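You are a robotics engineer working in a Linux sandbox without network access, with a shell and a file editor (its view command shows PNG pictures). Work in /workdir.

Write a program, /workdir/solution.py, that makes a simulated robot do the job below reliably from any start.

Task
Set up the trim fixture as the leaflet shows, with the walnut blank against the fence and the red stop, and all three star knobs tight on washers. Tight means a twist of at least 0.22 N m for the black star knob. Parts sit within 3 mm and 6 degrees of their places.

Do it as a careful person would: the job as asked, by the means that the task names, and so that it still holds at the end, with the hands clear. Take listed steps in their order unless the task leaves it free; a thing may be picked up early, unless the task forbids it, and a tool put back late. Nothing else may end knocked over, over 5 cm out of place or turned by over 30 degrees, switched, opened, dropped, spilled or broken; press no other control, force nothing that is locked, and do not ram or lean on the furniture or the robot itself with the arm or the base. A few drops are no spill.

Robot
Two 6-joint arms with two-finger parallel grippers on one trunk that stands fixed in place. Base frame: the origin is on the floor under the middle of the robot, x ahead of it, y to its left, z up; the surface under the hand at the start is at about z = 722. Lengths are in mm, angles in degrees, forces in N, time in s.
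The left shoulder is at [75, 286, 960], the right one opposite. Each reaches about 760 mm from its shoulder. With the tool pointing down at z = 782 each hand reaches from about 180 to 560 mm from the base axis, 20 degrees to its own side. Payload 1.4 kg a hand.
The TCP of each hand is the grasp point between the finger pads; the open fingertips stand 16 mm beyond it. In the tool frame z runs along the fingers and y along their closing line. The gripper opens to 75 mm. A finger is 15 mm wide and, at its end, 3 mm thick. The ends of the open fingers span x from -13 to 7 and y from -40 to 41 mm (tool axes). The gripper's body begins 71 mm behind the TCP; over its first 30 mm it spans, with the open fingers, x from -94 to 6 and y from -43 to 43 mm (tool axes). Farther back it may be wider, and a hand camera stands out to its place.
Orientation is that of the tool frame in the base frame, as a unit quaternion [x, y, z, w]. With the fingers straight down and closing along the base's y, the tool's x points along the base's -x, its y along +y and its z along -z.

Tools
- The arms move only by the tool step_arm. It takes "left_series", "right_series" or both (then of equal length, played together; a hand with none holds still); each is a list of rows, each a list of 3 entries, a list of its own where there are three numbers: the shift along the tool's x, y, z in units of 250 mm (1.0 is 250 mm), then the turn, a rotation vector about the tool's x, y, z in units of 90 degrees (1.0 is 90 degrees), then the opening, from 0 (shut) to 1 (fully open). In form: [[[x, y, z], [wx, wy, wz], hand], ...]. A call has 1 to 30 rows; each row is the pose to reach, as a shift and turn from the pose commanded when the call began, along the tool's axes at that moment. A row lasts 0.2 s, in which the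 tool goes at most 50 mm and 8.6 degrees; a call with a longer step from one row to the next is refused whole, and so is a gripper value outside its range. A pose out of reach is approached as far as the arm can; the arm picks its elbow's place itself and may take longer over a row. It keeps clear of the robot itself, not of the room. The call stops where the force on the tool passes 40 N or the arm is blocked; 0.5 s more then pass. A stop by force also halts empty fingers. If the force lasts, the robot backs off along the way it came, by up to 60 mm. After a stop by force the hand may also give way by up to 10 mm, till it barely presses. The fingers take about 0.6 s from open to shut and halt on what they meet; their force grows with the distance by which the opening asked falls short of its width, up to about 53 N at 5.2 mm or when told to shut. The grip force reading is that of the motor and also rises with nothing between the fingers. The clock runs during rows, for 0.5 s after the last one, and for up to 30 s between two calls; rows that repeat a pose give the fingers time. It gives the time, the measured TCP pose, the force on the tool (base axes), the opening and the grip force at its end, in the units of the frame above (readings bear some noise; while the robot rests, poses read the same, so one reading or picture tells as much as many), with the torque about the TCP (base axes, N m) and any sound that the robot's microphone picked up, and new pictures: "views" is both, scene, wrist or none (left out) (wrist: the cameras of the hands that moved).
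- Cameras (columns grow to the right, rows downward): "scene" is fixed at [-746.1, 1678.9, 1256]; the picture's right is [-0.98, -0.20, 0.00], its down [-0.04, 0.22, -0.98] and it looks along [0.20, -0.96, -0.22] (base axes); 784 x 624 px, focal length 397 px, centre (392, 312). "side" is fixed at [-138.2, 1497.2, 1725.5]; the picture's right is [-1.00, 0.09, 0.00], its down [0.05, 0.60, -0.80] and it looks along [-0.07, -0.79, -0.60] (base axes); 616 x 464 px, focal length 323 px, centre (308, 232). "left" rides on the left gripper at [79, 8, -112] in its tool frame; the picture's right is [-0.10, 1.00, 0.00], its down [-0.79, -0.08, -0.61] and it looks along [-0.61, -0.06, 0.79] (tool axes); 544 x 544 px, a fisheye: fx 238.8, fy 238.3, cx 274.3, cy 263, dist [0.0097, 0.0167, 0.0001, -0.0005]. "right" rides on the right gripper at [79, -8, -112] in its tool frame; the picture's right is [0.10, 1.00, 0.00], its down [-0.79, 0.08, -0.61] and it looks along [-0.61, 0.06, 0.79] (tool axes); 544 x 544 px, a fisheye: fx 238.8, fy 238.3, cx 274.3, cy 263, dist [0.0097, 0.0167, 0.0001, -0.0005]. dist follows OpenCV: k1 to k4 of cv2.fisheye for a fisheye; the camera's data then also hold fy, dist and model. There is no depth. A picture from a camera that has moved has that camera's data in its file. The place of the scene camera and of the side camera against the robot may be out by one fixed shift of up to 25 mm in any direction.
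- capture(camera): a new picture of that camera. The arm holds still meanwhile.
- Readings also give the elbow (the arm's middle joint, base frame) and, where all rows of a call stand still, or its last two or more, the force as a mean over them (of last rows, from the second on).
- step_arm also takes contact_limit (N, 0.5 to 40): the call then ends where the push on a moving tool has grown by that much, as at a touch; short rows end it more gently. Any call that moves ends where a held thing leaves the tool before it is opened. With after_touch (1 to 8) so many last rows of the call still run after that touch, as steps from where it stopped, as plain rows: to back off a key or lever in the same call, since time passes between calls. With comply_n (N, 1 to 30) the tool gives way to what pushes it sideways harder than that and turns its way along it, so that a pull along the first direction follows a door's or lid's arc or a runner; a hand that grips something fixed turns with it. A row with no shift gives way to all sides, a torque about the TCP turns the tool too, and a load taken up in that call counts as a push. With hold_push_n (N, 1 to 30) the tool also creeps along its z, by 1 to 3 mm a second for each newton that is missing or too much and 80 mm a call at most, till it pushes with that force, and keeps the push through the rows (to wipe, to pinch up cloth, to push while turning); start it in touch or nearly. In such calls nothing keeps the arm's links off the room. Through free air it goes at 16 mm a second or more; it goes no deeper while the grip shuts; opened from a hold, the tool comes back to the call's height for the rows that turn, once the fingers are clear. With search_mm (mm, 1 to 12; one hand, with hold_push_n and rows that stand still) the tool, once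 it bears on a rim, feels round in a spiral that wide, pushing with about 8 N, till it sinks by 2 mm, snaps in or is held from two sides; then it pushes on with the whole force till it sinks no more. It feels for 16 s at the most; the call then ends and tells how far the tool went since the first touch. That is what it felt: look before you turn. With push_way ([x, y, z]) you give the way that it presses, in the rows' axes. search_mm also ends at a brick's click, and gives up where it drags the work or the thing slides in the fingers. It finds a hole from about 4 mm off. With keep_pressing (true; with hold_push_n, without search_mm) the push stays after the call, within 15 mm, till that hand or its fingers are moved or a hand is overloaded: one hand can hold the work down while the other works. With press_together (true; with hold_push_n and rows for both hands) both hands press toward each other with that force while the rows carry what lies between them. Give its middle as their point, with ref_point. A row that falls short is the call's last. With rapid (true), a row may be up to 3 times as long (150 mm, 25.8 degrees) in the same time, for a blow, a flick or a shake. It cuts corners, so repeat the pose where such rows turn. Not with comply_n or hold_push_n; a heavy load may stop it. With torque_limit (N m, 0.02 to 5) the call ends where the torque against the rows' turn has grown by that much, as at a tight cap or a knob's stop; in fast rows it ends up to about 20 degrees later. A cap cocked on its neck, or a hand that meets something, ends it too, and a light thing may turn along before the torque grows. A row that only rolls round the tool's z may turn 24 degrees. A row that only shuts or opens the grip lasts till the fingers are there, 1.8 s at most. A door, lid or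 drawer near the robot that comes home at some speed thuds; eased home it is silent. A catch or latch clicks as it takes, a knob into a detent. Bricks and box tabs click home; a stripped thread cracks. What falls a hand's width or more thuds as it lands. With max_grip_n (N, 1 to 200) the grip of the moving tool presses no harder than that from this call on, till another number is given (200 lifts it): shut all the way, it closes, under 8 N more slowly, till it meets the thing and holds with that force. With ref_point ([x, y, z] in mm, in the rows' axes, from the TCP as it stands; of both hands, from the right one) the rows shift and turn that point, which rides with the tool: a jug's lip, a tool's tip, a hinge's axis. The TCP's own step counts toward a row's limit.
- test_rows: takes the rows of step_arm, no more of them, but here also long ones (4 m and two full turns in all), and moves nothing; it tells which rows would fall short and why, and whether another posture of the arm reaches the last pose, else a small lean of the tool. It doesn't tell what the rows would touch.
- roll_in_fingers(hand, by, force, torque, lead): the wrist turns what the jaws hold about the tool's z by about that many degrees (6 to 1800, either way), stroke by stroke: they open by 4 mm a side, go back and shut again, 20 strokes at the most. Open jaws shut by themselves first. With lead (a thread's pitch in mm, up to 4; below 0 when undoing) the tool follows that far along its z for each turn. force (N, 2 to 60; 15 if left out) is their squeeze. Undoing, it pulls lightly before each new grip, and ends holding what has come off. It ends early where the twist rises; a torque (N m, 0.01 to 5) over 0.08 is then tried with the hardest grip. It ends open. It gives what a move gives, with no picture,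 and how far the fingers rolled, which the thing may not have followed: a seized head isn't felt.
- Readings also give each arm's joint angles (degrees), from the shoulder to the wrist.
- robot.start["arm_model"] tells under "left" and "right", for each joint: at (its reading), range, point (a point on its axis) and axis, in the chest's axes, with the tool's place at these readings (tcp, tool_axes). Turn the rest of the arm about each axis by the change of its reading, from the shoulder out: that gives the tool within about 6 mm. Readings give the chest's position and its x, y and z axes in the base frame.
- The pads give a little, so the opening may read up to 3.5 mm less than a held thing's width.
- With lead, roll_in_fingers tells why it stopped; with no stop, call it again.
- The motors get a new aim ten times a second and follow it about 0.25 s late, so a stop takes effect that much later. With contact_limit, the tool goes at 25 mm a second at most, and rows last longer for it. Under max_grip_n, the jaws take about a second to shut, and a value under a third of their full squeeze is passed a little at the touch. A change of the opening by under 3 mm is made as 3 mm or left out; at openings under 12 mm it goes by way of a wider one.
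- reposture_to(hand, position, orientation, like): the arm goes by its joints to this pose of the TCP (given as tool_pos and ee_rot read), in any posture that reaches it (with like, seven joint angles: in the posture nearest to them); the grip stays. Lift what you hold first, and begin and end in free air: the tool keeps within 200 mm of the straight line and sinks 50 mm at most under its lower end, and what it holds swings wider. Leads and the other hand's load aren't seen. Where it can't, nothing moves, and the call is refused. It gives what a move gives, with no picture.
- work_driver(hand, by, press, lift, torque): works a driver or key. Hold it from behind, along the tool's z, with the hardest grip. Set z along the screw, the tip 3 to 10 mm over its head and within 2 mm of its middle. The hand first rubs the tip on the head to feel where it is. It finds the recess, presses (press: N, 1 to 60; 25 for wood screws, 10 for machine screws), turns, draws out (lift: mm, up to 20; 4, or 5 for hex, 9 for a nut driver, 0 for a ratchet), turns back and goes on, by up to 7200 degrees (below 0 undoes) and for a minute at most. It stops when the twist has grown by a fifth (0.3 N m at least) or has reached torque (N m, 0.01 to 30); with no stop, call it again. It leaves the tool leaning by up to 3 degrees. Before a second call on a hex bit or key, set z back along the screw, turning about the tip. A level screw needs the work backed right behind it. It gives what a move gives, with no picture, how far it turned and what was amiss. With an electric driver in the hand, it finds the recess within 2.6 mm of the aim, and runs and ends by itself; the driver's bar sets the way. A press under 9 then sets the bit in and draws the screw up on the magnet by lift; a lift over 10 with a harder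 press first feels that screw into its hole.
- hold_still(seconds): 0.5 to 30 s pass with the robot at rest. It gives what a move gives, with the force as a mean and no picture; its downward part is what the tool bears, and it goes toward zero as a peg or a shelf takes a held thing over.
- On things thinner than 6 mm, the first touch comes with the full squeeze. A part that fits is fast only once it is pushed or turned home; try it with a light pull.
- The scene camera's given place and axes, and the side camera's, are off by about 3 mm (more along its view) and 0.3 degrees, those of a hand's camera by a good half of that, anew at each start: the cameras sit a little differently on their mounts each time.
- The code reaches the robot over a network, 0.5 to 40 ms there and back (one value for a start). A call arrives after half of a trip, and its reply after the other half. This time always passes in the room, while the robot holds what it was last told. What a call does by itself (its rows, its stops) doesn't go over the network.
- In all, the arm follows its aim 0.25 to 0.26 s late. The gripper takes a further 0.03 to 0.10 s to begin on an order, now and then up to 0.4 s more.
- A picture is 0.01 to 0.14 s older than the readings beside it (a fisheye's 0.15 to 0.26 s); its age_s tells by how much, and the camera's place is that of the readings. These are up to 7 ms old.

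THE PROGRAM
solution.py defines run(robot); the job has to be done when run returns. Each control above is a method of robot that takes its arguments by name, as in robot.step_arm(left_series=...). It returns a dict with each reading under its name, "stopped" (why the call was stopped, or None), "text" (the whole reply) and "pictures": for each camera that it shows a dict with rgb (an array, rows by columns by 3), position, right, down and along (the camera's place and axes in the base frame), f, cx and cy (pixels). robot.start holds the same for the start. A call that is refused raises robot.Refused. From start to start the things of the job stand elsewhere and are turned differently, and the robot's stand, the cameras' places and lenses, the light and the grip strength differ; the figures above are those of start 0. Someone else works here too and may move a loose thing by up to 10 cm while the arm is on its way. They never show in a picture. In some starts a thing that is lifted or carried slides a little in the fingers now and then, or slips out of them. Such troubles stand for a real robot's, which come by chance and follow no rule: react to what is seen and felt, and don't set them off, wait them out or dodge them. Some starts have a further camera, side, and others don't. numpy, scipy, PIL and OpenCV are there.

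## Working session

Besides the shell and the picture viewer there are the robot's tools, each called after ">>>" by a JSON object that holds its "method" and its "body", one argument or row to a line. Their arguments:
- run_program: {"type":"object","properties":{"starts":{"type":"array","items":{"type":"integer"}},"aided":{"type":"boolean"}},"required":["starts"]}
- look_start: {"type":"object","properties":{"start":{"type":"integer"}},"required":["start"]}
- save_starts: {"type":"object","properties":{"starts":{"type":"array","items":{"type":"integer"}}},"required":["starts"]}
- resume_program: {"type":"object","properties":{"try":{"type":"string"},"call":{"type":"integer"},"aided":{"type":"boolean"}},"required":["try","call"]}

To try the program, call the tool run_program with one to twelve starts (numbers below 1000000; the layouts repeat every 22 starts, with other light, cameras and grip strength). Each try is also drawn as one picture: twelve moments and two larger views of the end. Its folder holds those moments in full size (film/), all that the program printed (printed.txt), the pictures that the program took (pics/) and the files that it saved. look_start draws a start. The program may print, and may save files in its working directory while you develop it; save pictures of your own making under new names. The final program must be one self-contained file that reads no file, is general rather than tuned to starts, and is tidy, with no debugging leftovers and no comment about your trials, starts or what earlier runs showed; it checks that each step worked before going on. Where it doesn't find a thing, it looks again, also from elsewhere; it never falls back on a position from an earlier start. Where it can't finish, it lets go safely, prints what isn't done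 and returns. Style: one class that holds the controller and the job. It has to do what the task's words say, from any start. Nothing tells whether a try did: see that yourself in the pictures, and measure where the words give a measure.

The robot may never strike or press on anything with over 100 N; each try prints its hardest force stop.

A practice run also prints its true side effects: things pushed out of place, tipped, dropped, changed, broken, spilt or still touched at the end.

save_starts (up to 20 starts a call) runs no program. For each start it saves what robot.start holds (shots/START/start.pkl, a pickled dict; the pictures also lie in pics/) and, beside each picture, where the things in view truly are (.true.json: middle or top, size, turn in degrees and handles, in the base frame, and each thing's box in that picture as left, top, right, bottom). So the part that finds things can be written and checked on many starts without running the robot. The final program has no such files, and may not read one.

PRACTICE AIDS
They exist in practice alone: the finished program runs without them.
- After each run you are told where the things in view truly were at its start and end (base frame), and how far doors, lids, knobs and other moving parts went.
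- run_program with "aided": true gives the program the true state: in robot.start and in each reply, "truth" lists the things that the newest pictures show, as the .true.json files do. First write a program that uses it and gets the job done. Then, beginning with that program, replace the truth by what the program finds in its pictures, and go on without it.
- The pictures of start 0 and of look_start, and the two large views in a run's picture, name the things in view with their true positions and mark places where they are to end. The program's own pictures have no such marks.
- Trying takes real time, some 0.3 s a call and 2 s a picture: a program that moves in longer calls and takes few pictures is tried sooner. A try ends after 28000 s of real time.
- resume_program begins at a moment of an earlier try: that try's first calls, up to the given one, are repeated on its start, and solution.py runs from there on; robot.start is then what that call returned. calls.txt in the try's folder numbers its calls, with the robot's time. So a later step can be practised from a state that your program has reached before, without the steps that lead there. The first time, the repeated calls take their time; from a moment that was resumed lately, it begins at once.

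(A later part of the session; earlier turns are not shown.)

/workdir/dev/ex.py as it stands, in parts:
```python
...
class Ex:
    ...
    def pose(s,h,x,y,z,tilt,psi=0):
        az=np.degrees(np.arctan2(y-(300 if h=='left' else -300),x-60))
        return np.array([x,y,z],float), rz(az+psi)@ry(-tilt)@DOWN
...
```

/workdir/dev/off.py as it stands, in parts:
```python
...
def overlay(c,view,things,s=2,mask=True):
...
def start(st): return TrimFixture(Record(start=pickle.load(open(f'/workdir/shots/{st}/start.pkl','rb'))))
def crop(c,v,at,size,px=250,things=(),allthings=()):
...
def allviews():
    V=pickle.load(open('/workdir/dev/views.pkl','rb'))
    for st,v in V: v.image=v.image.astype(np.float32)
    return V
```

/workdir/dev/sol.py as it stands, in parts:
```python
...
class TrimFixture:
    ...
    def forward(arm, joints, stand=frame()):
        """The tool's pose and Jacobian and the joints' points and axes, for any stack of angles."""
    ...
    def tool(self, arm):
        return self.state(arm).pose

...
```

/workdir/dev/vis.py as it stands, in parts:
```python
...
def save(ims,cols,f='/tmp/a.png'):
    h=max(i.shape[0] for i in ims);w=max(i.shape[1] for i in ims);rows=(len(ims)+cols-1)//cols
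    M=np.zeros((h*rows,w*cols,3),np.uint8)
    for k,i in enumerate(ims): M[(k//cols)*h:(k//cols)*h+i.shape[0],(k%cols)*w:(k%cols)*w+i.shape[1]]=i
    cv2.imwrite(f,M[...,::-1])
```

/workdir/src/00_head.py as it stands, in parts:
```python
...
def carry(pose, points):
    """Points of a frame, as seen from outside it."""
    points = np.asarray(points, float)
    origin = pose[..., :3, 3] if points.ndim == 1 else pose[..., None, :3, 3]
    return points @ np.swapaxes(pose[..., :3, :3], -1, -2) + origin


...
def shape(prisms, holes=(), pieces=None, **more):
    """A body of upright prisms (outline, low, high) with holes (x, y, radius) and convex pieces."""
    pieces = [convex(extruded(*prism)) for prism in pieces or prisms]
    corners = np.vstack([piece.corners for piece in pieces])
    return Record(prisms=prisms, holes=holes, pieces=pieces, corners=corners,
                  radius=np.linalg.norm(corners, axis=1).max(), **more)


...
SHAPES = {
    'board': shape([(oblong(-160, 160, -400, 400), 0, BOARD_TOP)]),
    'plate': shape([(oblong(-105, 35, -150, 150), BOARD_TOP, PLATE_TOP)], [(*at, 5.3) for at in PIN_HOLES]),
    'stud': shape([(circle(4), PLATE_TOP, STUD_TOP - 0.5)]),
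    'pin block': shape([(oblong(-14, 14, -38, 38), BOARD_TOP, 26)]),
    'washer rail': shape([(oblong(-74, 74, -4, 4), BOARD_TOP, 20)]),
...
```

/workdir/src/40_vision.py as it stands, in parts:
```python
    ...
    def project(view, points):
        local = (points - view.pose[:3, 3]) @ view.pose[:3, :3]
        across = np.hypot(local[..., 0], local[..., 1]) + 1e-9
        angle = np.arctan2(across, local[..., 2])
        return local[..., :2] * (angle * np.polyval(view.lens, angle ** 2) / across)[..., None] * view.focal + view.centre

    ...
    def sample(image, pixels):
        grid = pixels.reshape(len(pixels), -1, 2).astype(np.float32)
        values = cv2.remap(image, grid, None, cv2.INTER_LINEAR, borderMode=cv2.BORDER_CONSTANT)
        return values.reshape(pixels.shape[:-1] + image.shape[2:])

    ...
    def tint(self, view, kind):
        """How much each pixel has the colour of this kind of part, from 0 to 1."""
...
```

```bash
cd /workdir; cat > dev/mv.py <<'E'
import pickle,sys,numpy as np
np.set_printoptions(suppress=True,linewidth=220,precision=2)
def load(f):
    out=[];h=open(f,'rb')
    while 1:
        try: out.append(pickle.load(h))
        except EOFError: return out
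if __name__=='__main__':
    M=load(sys.argv[1]+'/moves.pkl'); a,b=int(sys.argv[2]),int(sys.argv[3])
    for i,(n,arm,q0,rows,q1,held,F) in list(enumerate(M))[a:b]:
        if n in('look',) and np.abs(q1-q0).max()<.05: print(i,n); continue
        print(i,n,arm[0],len(rows),'want',rows[-1]-q0,'got',q1-q0, ('kick',rows[1]-q0) if n=='pulse' else q1.round(0))
E
python3 dev/mv.py runs/013_start7 20 62
```

```text
20 follow r 12 want [-10.55   0.59  -4.87  28.19 -26.83 -58.56] got [-10.53   0.48  -4.36  27.85 -26.66 -58.1 ] [ 30.  53.  56.  56.  75. -36.]
21 look r 1 want [0. 0. 0. 0. 0. 0.] got [ 0.02  0.01 -0.05  0.03 -0.01 -0.01] [ 30.  53.  55.  56.  75. -36.]
22 follow r 13 want [-21.73 -24.96  51.74 -32.17  12.2   37.56] got [-21.79 -26.12  52.11 -32.28  12.3   37.9 ] [  8.  27. 108.  23.  87.   2.]
23 look r 1 want [0. 0. 0. 0. 0. 0.] got [-0.06 -0.06  0.02 -0.   -0.02  0.  ] [  8.  27. 108.  23.  87.   2.]
24 pulse r 4 want [ 0.    0.    0.    0.68  0.   -0.69] got [-0.02 -0.02  0.02  0.62  0.01 -0.7 ] ('kick', array([ 0.  ,  0.  ,  0.  ,  1.99,  0.  , -1.8 ]))
25 follow r 11 want [ 0.11  6.5   3.32 -9.58  0.08  0.08] got [ 0.1   6.43  3.64 -9.42 -0.    0.  ] [  8.  33. 111.  15.  87.   2.]
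26 pulse r 4 want [ 0.    0.    0.   -0.6   0.06  0.  ] got [-0.01  0.01  0.01 -0.8   0.31 -0.  ] ('kick', array([ 0.  ,  0.  ,  0.  , -1.87,  1.08,  0.  ]))
27 grip r 5 want [0. 0. 0. 0. 0. 0.] got [-0.03  0.01  0.   -0.   -0.19 -0.  ] [  8.  33. 111.  14.  87.   2.]
28 look
29 follow r 10 want [-0.05 -5.8  -3.15  8.96 -0.02 -0.04] got [-0.01 -5.63 -2.81  8.76 -0.04  0.01] [  8.  28. 108.  23.  87.   2.]
30 follow r 16 want [ 21.42  46.77 -85.4   37.94   2.04   6.08] got [ 21.8   47.74 -85.76  38.98   2.2    6.5 ] [30. 75. 23. 62. 89.  8.]
31 look r 1 want [0. 0. 0. 0. 0. 0.] got [ 0.07 -0.2   2.2  -1.31  0.01 -0.  ] [30. 75. 25. 60. 89.  8.]
32 follow r 7 want [-0.12  1.3  -1.79  0.86 -0.1  -0.05] got [ 0.03  0.85 -2.79  0.87 -0.01  0.  ] [30. 76. 22. 61. 89.  8.]
33 look r 1 want [0. 0. 0. 0. 0. 0.] got [ 0.03  0.18 -1.92  0.89  0.02 -0.01] [30. 76. 20. 62. 89.  8.]
34 follow r 8 want [-0.53  1.46  0.53 -2.9  -0.16  0.33] got [-0.51  1.94  0.39 -2.26 -0.32  0.41] [30. 78. 21. 60. 89.  9.]
35 pulse r 4 want [ 0.   -0.25 -0.27 -0.49  0.41  0.62] got [ 0.04 -0.96 -1.4  -0.46  0.51  0.8 ] ('kick', array([ 0.  , -2.08, -1.35, -1.6 ,  1.46,  1.7 ]))
36 pulse r 4 want [0.   1.02 0.41 0.4  0.23 0.55] got [-0.05  2.02 -1.3   1.59  0.32  0.7 ] ('kick', array([0.  , 2.91, 1.51, 1.59, 1.15, 1.53]))
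37 look r 1 want [0. 0. 0. 0. 0. 0.] got [-0.01 -0.74  1.88 -0.91  0.   -0.  ] [30. 78. 20. 60. 90. 10.]
38 pulse r 4 want [ 0.   -0.29 -0.3  -0.37  0.    0.  ] got [-0.02 -0.67  1.44 -1.15 -0.02  0.  ] ('kick', array([ 0.  , -1.87, -1.13, -1.43,  0.  ,  0.  ]))
39 pulse r 4 want [ 0.   -0.3  -0.33  0.   -0.11 -0.16] got [ 0.03  0.04  1.3   0.16 -0.21 -0.2 ] ('kick', array([ 0.  , -1.69, -1.31,  0.  , -1.16, -1.08]))
40 pulse r 4 want [ 0.   -0.82 -0.67 -0.65  0.25  0.33] got [-0.05 -2.16  0.88 -1.48  0.31  0.4 ] ('kick', array([ 0.  , -2.41, -1.85, -1.61,  1.13,  1.15]))
41 look r 1 want [0. 0. 0. 0. 0. 0.] got [ 0.02  1.03 -3.1   1.38 -0.    0.  ] [30. 77. 20. 59. 90. 10.]
42 pulse r 4 want [ 0.    1.17  0.4  -0.38 -1.11 -2.32] got [-0.03  2.22  0.53 -0.57 -1.39 -2.4 ] ('kick', array([ 0.  ,  2.81,  1.7 , -1.06, -2.41, -3.44]))
43 pulse r 4 want [ 0.   -0.79 -0.56  0.43  0.   -0.59] got [ 0.02 -0.84 -1.21  0.32  0.09 -0.6 ] ('kick', array([ 0.  , -2.14, -1.99,  1.39,  0.  , -1.6 ]))
44 pulse r 4 want [ 0.    0.34  0.    0.43 -0.18 -0.48] got [-0.06  0.24 -0.18  0.81 -0.18 -0.5 ] ('kick', array([ 0.  ,  1.68,  0.  ,  1.45, -1.07, -1.45]))
45 look r 1 want [0. 0. 0. 0. 0. 0.] got [-0.04 -0.41  1.57 -0.44 -0.02  0.01] [30. 78. 21. 59. 89.  7.]
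46 pulse r 4 want [ 0.    0.   -0.64 -0.54 -0.27 -0.35] got [ 0.07 -0.65  0.68 -1.   -0.29 -0.4 ] ('kick', array([ 0.  ,  0.  , -1.83, -1.31, -1.19, -1.26]))
47 pulse r 4 want [ 0.    0.    0.   -0.29  0.4   0.78] got [ 0.02  1.01  0.93 -0.46  0.39  0.8 ] ('kick', array([ 0.  ,  0.  ,  0.  , -0.91,  1.32,  1.73]))
48 pulse r 4 want [ 0.   -1.07 -0.79  0.16  0.22  0.49] got [ 0.04 -0.99 -0.94  0.63  0.22  0.5 ] ('kick', array([ 0.  , -2.4 , -2.24,  0.83,  1.06,  1.34]))
49 look r 1 want [0. 0. 0. 0. 0. 0.] got [-0.04  0.21  1.12 -0.27 -0.12 -0.1 ] [30. 77. 23. 58. 89.  7.]
50 pulse r 4 want [ 0.   -0.44 -0.42 -0.09 -0.24 -0.64] got [-0.03 -0.64 -3.4   0.43 -0.29 -0.7 ] ('kick', array([ 0.  , -1.76, -1.76, -0.62, -1.14, -1.62]))
51 pulse r 4 want [ 0.    1.32  0.57  0.86 -0.2  -0.58] got [-0.05  4.75 -3.62  4.33 -0.21 -0.5 ] ('kick', array([ 0.  ,  2.76,  1.83,  1.76, -1.06, -1.51]))
52 pulse r 4 want [ 0.12 -1.07 -0.55 -0.96  0.35  0.46] got [ 0.18 -0.3  -1.38 -0.86  0.4   0.5 ] ('kick', array([ 0.78, -2.34, -1.65, -1.97,  1.25,  1.28]))
53 look r 1 want [0. 0. 0. 0. 0. 0.] got [-0.02  0.38  0.62 -0.75  0.   -0.  ] [30. 82. 15. 61. 89.  7.]
54 pulse r 4 want [-0.14 -0.99 -0.45  0.89  0.16  0.45] got [-0.1  -2.71  2.75 -2.19  0.1   0.4 ] ('kick', array([-0.79, -2.51, -1.3 ,  1.8 ,  0.95,  1.25]))
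55 pulse r 4 want [0.   0.   0.   1.51 0.33 0.66] got [-0.01 -0.26  0.33  2.13  0.4   0.7 ] ('kick', array([0.  , 0.  , 0.  , 2.67, 1.22, 1.56]))
56 pulse r 4 want [ 0.    0.24  0.   -0.87  0.    0.28] got [ 0.03 -1.08  0.83 -2.17 -0.01  0.3 ] ('kick', array([ 0.  ,  1.37,  0.  , -1.92,  0.  ,  1.03]))
57 look r 1 want [0. 0. 0. 0. 0. 0.] got [ 0.01  1.78 -3.22  2.39 -0.    0.  ] [30. 79. 16. 61. 89.  8.]
58 pulse r 4 want [ 0.    0.77  0.38 -0.38 -0.36 -0.78] got [ 0.02  0.03  3.4  -2.42 -0.4  -0.9 ] ('kick', array([ 0.  ,  2.08,  1.86, -1.06, -1.28, -1.82]))
59 pulse r 4 want [ 0.   -0.54 -0.34  0.63  0.    0.  ] got [-0.07 -0.96 -0.59  0.86  0.02 -0.01] ('kick', array([ 0.  , -1.77, -1.39,  1.45,  0.  ,  0.  ]))
60 pulse r 4 want [ 0.    0.52  0.   -0.09 -0.37 -0.81] got [ 0.04 -0.56  3.   -1.74 -0.31 -0.9 ] ('kick', array([ 0.  ,  2.05,  0.  , -0.62, -1.27, -1.8 ]))
61 look r 1 want [0. 0. 0. 0. 0. 0.] got [ 0.09  0.04  0.81 -0.52  0.1  -0.  ] [30. 78. 22. 57. 89.  6.]
```

```bash
cd /workdir; cat > dev/lv.py <<'E'
from off import *
from mv import load
import sys
def getviews(run):
    out={}
    for d in load(run+'/views.pkl'):
        im=cv2.imdecode(d['png'],1)
        v=Record(**d); v.raw=im; v.image=cv2.GaussianBlur(im.astype(np.float32),(0,0),0.6); v.free=np.unpackbits(d['free'])[:im.shape[0]*im.shape[1]].reshape(im.shape[:2])>0; v.tints={}
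        out[v.n]=v
    return out
def things_of(v): return [Record(kind=k,shape=SHAPES[k],pose=p,placed=pl,held=h) for k,p,pl,h in v.parts]
def grid(ims,cols):
    while len(ims)%cols: ims.append(ims[0]*0)
    return np.vstack([np.hstack(ims[i:i+cols]) for i in range(0,len(ims),cols)])
if __name__=='__main__':
    # lv.py run views... [size=..] [at=x,y,z] [ov=0/1]
    o=dict(a.split('=') for a in sys.argv[2:] if '=' in a); ns=[int(a) for a in sys.argv[2:] if '=' not in a]
    V=getviews('/workdir/runs/'+sys.argv[1]); c=start(0); ims=[]
    for n in ns:
        v=V[n if n>=0 else max(V)+1+n]; T=things_of(v); held=[t for t in T if t.held]
        if 'size' in o:
            at=eval(o['at']) if 'at' in o else (held[0].pose[:3,3] if held else v.tool[:3,3])
            for ov in ([0,1] if o.get('ov','2')=='2' else [int(o['ov'])]):
                im=crop(c,v,at,float(o['size']),int(o.get('px',300)),(T+c.fixed)*ov)
                cv2.putText(im,'#%d'%v.n,(3,26),0,0.42,(255,0,0)); ims.append(im)
        else:
            im=overlay(c,v,(T+c.fixed)*int(o.get('ov',1)),int(o.get('s',1))); cv2.putText(im,'#%d'%v.n,(3,16),0,0.5,(255,0,0)); ims.append(im)
    save(grid(ims,min(len(ims),int(o.get('cols',4 if 'size' in o else 2)))))
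E
export OMP_NUM_THREADS=1 OPENBLAS_NUM_THREADS=1; cd dev; python3 lv.py 013_start9 13 18 28 31 size=80 at=13,-100,45
```

```text
Traceback (most recent call last):
  File "/workdir/dev/lv.py", line 28, in <module>
    save(grid(ims,min(len(ims),int(o.get('cols',4 if 'size' in o else 2)))))
    ~~~~^^^^^^^^^^^^^^^^^^^^^^^^^^^^^^^^^^^^^^^^^^^^^^^^^^^^^^^^^^^^^^^^^^^^
TypeError: save() missing 1 required positional argument: 'cols'
```

View /tmp/a.png

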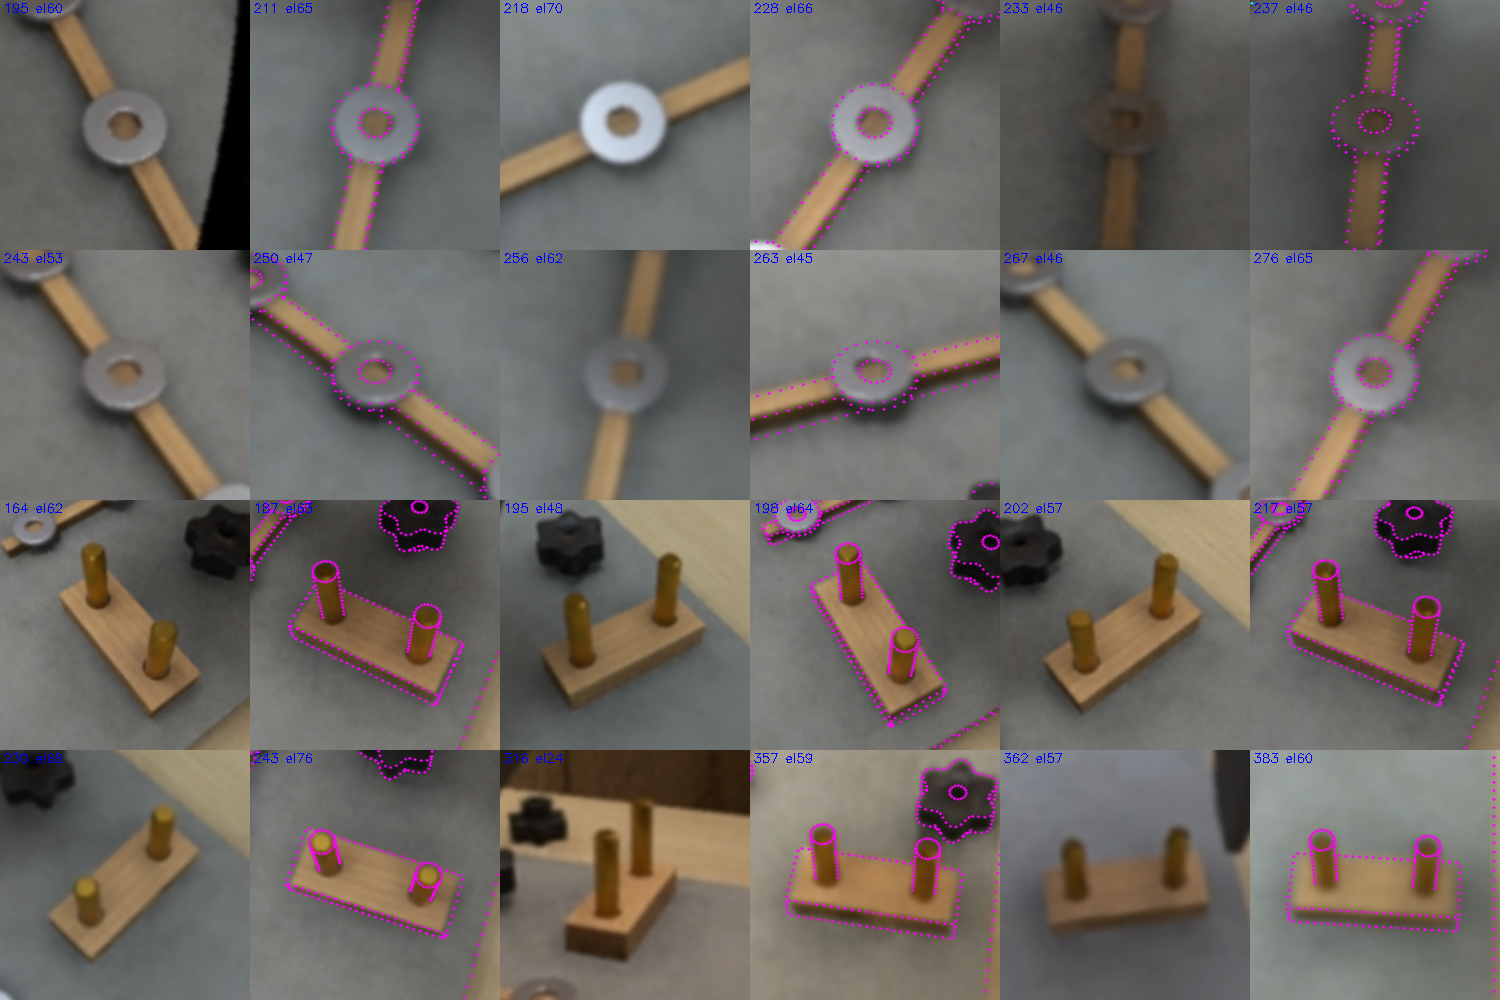

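```bash
cd /workdir/dev; export OMP_NUM_THREADS=1 OPENBLAS_NUM_THREADS=1; sed -n 1,200p vis.py | grep -n "def save" -A8; sed -i "s/save(grid(ims,min(len(ims),int(o.get('cols',4 if 'size' in o else 2)))))/save(ims,min(len(ims),int(o.get('cols',4 if 'size' in o else 2))))/" lv.py; python3 lv.py 013_start9 13 18 28 31 size=80 at=13,-100,45; python3 mv.py ../runs/013_start9 38 64; python3 - <<'E'
from off import *
c=start(7); a=c.arms[1]; print(a.limits); print(a.points)
for j4 in range(0,70,5):
    s=c.forward(a,np.array([0,60,j4,60,90,0.])); print(j4,np.linalg.norm(s.points[3]-s.points[1]).round(1),end='; ')
E
```

```text
33:def save(ims,cols,f='/tmp/a.png'):
34-    h=max(i.shape[0] for i in ims);w=max(i.shape[1] for i in ims);rows=(len(ims)+cols-1)//cols
35-    M=np.zeros((h*rows,w*cols,3),np.uint8)
36-    for k,i in enumerate(ims): M[(k//cols)*h:(k//cols)*h+i.shape[0],(k%cols)*w:(k%cols)*w+i.shape[1]]=i
37-    cv2.imwrite(f,M[...,::-1])
38 pulse l 4 want [-0.12  0.51 -0.71 -0.51 -0.66 -1.26] got [-0.12  1.17 -1.09 -0.22 -0.99 -1.3 ] ('kick', array([-0.73,  2.47, -1.84, -1.64, -1.77, -2.32]))
39 pulse l 4 want [ 0.   -0.31 -0.41  0.48  0.31  0.  ] got [ 0.06 -0.08 -0.22  0.72  0.28  0.  ] ('kick', array([ 0.  , -2.14, -1.32,  1.71,  1.17,  0.  ]))
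40 pulse l 4 want [ 0.   -0.18 -0.32 -0.1   0.33  0.51] got [-0.04 -0.13 -0.05 -0.18  0.21  0.5 ] ('kick', array([ 0.  , -2.11, -1.32, -1.15,  1.22,  1.53]))
41 look l 1 want [0. 0. 0. 0. 0. 0.] got [-0.02 -0.02  0.06 -0.03  0.01 -0.  ] [23. 53. 72. 28. 93.  6.]
42 pulse l 4 want [ 0.    0.    0.   -0.16  0.4   0.55] got [ 0.03  0.02 -0.06  0.03  0.49  0.7 ] ('kick', array([ 0.  ,  0.  ,  0.  , -1.19,  1.38,  1.59]))
43 pulse l 4 want [ 0.    0.    0.   -0.11  0.09  0.2 ] got [ 0.04 -0.03  0.05 -0.03  0.19  0.3 ] ('kick', array([ 0.  ,  0.  ,  0.  , -1.23,  0.88,  1.04]))
44 pulse l 4 want [ 0.    0.    0.   -0.1   0.11  0.24] got [-0.03  0.   -0.   -0.    0.21  0.3 ] ('kick', array([ 0.  ,  0.  ,  0.  , -1.25,  0.86,  1.05]))
45 look
46 pulse l 4 want [ 0.    0.    0.   -0.12 -0.41 -0.58] got [ 0.   -0.02  0.06 -0.33 -0.2  -0.7 ] ('kick', array([ 0.  ,  0.  ,  0.  , -1.37, -1.24, -1.54]))
47 pulse l 4 want [ 0.    0.    0.    0.15 -0.25  0.  ] got [-0.03  0.07 -0.11  0.06 -0.39 -0.  ] ('kick', array([ 0.  ,  0.  ,  0.  ,  1.08, -1.12,  0.  ]))
48 pulse l 4 want [ 0.    0.    0.    0.17  0.   -0.24] got [ 0.05 -0.03  0.06  0.37 -0.01 -0.4 ] ('kick', array([ 0.  ,  0.  ,  0.  ,  1.15,  0.  , -1.04]))
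49 look
50 pulse l 4 want [ 0.    0.    0.   -0.22  0.14  0.35] got [-0.04  0.01 -0.03 -0.64  0.21  0.5 ] ('kick', array([ 0.  ,  0.  ,  0.  , -1.42,  0.85,  1.17]))
51 pulse l 4 want [ 0.    0.    0.    0.44 -0.22 -0.32] got [ 0.   -0.03  0.06  0.37 -0.2  -0.1 ] ('kick', array([ 0.  ,  0.  ,  0.  ,  1.47, -1.01, -1.06]))
52 look l 1 want [0. 0. 0. 0. 0. 0.] got [ 0.03 -0.    0.01  0.01  0.09  0.  ] [23. 53. 72. 28. 93.  7.]
53 tap l 7 want [0.  2.5 0.  0.  0.  0. ] got [ 0.02  0.82  0.1  -0.01  0.02 -0.01] [23. 54. 72. 28. 94.  7.]
54 look
55 follow l 8 want [-0.   -0.88 -0.67  1.56 -0.   -0.  ] got [-0.05 -0.41 -0.53  1.78 -0.11  0.  ] [23. 53. 72. 29. 93.  7.]
56 look l 1 want [0. 0. 0. 0. 0. 0.] got [ 0.03  0.02  0.02 -0.08  0.09  0.  ] [23. 53. 72. 29. 93.  7.]
57 pulse l 4 want [ 0.   -0.21  0.   -1.13  0.6   0.99] got [ 0.02 -0.4   0.08 -1.52  0.59  0.8 ] ('kick', array([ 0.  , -2.17,  0.  , -2.44,  1.48,  1.88]))
58 pulse l 4 want [0.   0.   0.   0.42 0.11 0.37] got [-0.02  0.01  0.02  0.42  0.04  0.49] ('kick', array([0.  , 0.  , 0.  , 1.47, 0.78, 1.21]))
59 look l 1 want [0. 0. 0. 0. 0. 0.] got [ 0.01  0.   -0.   -0.   -0.   -0.1 ] [23. 53. 72. 28. 94.  8.]
60 pulse l 4 want [ 0.    0.    0.   -0.09  0.   -0.15] got [-0.08 -0.01 -0.01 -0.   -0.01 -0.4 ] ('kick', array([ 0.  ,  0.  ,  0.  , -0.81,  0.  , -0.95]))
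61 pulse l 4 want [ 0.    0.    0.   -0.09 -0.42 -0.53] got [-0.   -0.01  0.04 -0.16 -0.5  -0.6 ] ('kick', array([ 0.  ,  0.  ,  0.  , -0.93, -1.3 , -1.33]))
62 look
63 pulse l 4 want [0.   0.   0.   0.   0.33 0.43] got [-0.02  0.01 -0.06  0.04  0.31  0.3 ] ('kick', array([0.  , 0.  , 0.  , 0.  , 1.13, 1.23]))
[[-148.  -88.    2.  -88.    2. -118.]
 [ 173.  118.  175.   88.  178.  118.]]
[[  59.9 -299.9  919.1]
 [  79.7 -296.9  960. ]
 [  94.  -294.7 1223.6]
 [ 343.3 -256.7 1216.7]
 [ 382.8 -250.7 1143. ]
 [ 344.  -257.  1107.4]]
0 512.6; 5 514.8; 10 516.0; 15 516.2; 20 515.5; 25 513.8; 30 511.1; 35 507.4; 40 502.8; 45 497.2; 50 490.7; 55 483.2; 60 474.8; 65 465.5; 
```

View /tmp/a.png

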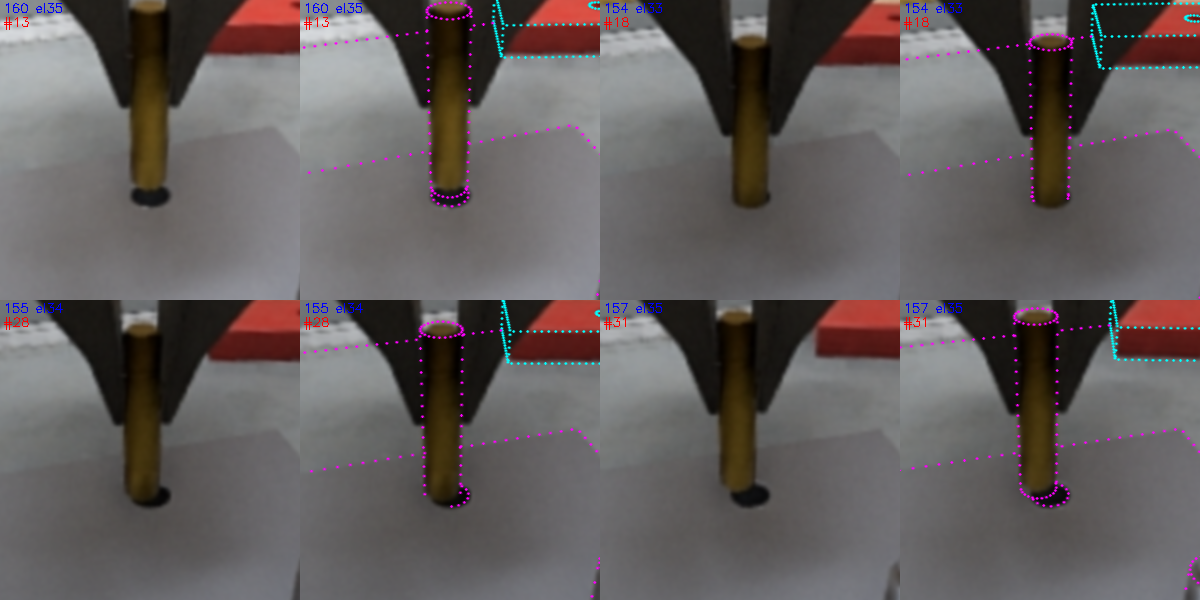

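```bash
cd /workdir
cd dev; export OMP_NUM_THREADS=1 OPENBLAS_NUM_THREADS=1; cat > t24.py <<'E'
from lv import *
c=start(0); ims=[]
for run,ns in (('013_start7',(10,11,15)),('013_start9',(10,11,15))):
    V=getviews('/workdir/runs/'+run)
    for n in ns:
        v=V[n]; at=v.tool[:3,3] if n>10 else (-85,-323,40)
        t=c.tint(v,'pin'); ims.append(crop(c,v,at,80,250))
        w=Record(**vars(v)); w.image=np.dstack([t*255]*3); ims.append(crop(c,w,at,80,250))
        if n==15:
            P=[x for x in things_of(v) if x.held][0]
            for z in (-20,-10,0,10,20):
                p=c.project(v,carry(P.pose,[[0,0,z]])); print(run,z,c.sample(v.image,p),c.sample(v.tints[None],p).round(2).tolist())
save(ims,6)
E
python3 t24.py
```

```text
013_start7 -20 [[95.5  70.87 27.61]] [[1.0499999523162842, 0.23000000417232513, -0.5899999737739563]]
013_start7 -10 [[96.02 70.18 22.31]] [[1.25, 0.25, -0.5799999833106995]]
013_start7 0 [[107.15  77.13  22.8 ]] [[1.340000033378601, 0.25999999046325684, -0.47999998927116394]]
013_start7 10 [[89.5  63.74 16.93]] [[1.4299999475479126, 0.27000001072883606, -0.6499999761581421]]
013_start7 20 [[80.6  58.57 15.9 ]] [[1.3899999856948853, 0.25, -0.7599999904632568]]
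013_start9 -20 [[82.36 63.8  21.55]] [[1.2899999618530273, 0.27000001072883606, -0.550000011920929]]
013_start9 -10 [[76.17 58.45 17.37]] [[1.409999966621399, 0.2800000011920929, -0.6200000047683716]]
013_start9 0 [[67.96 51.08 12.39]] [[1.600000023841858, 0.30000001192092896, -0.7300000190734863]]
013_start9 10 [[47.44 33.89  5.72]] [[1.8799999952316284, 0.3400000035762787, -1.0800000429153442]]
013_start9 20 [[34.18 20.09  3.29]] [[1.940000057220459, 0.5099999904632568, -1.3899999856948853]]
```

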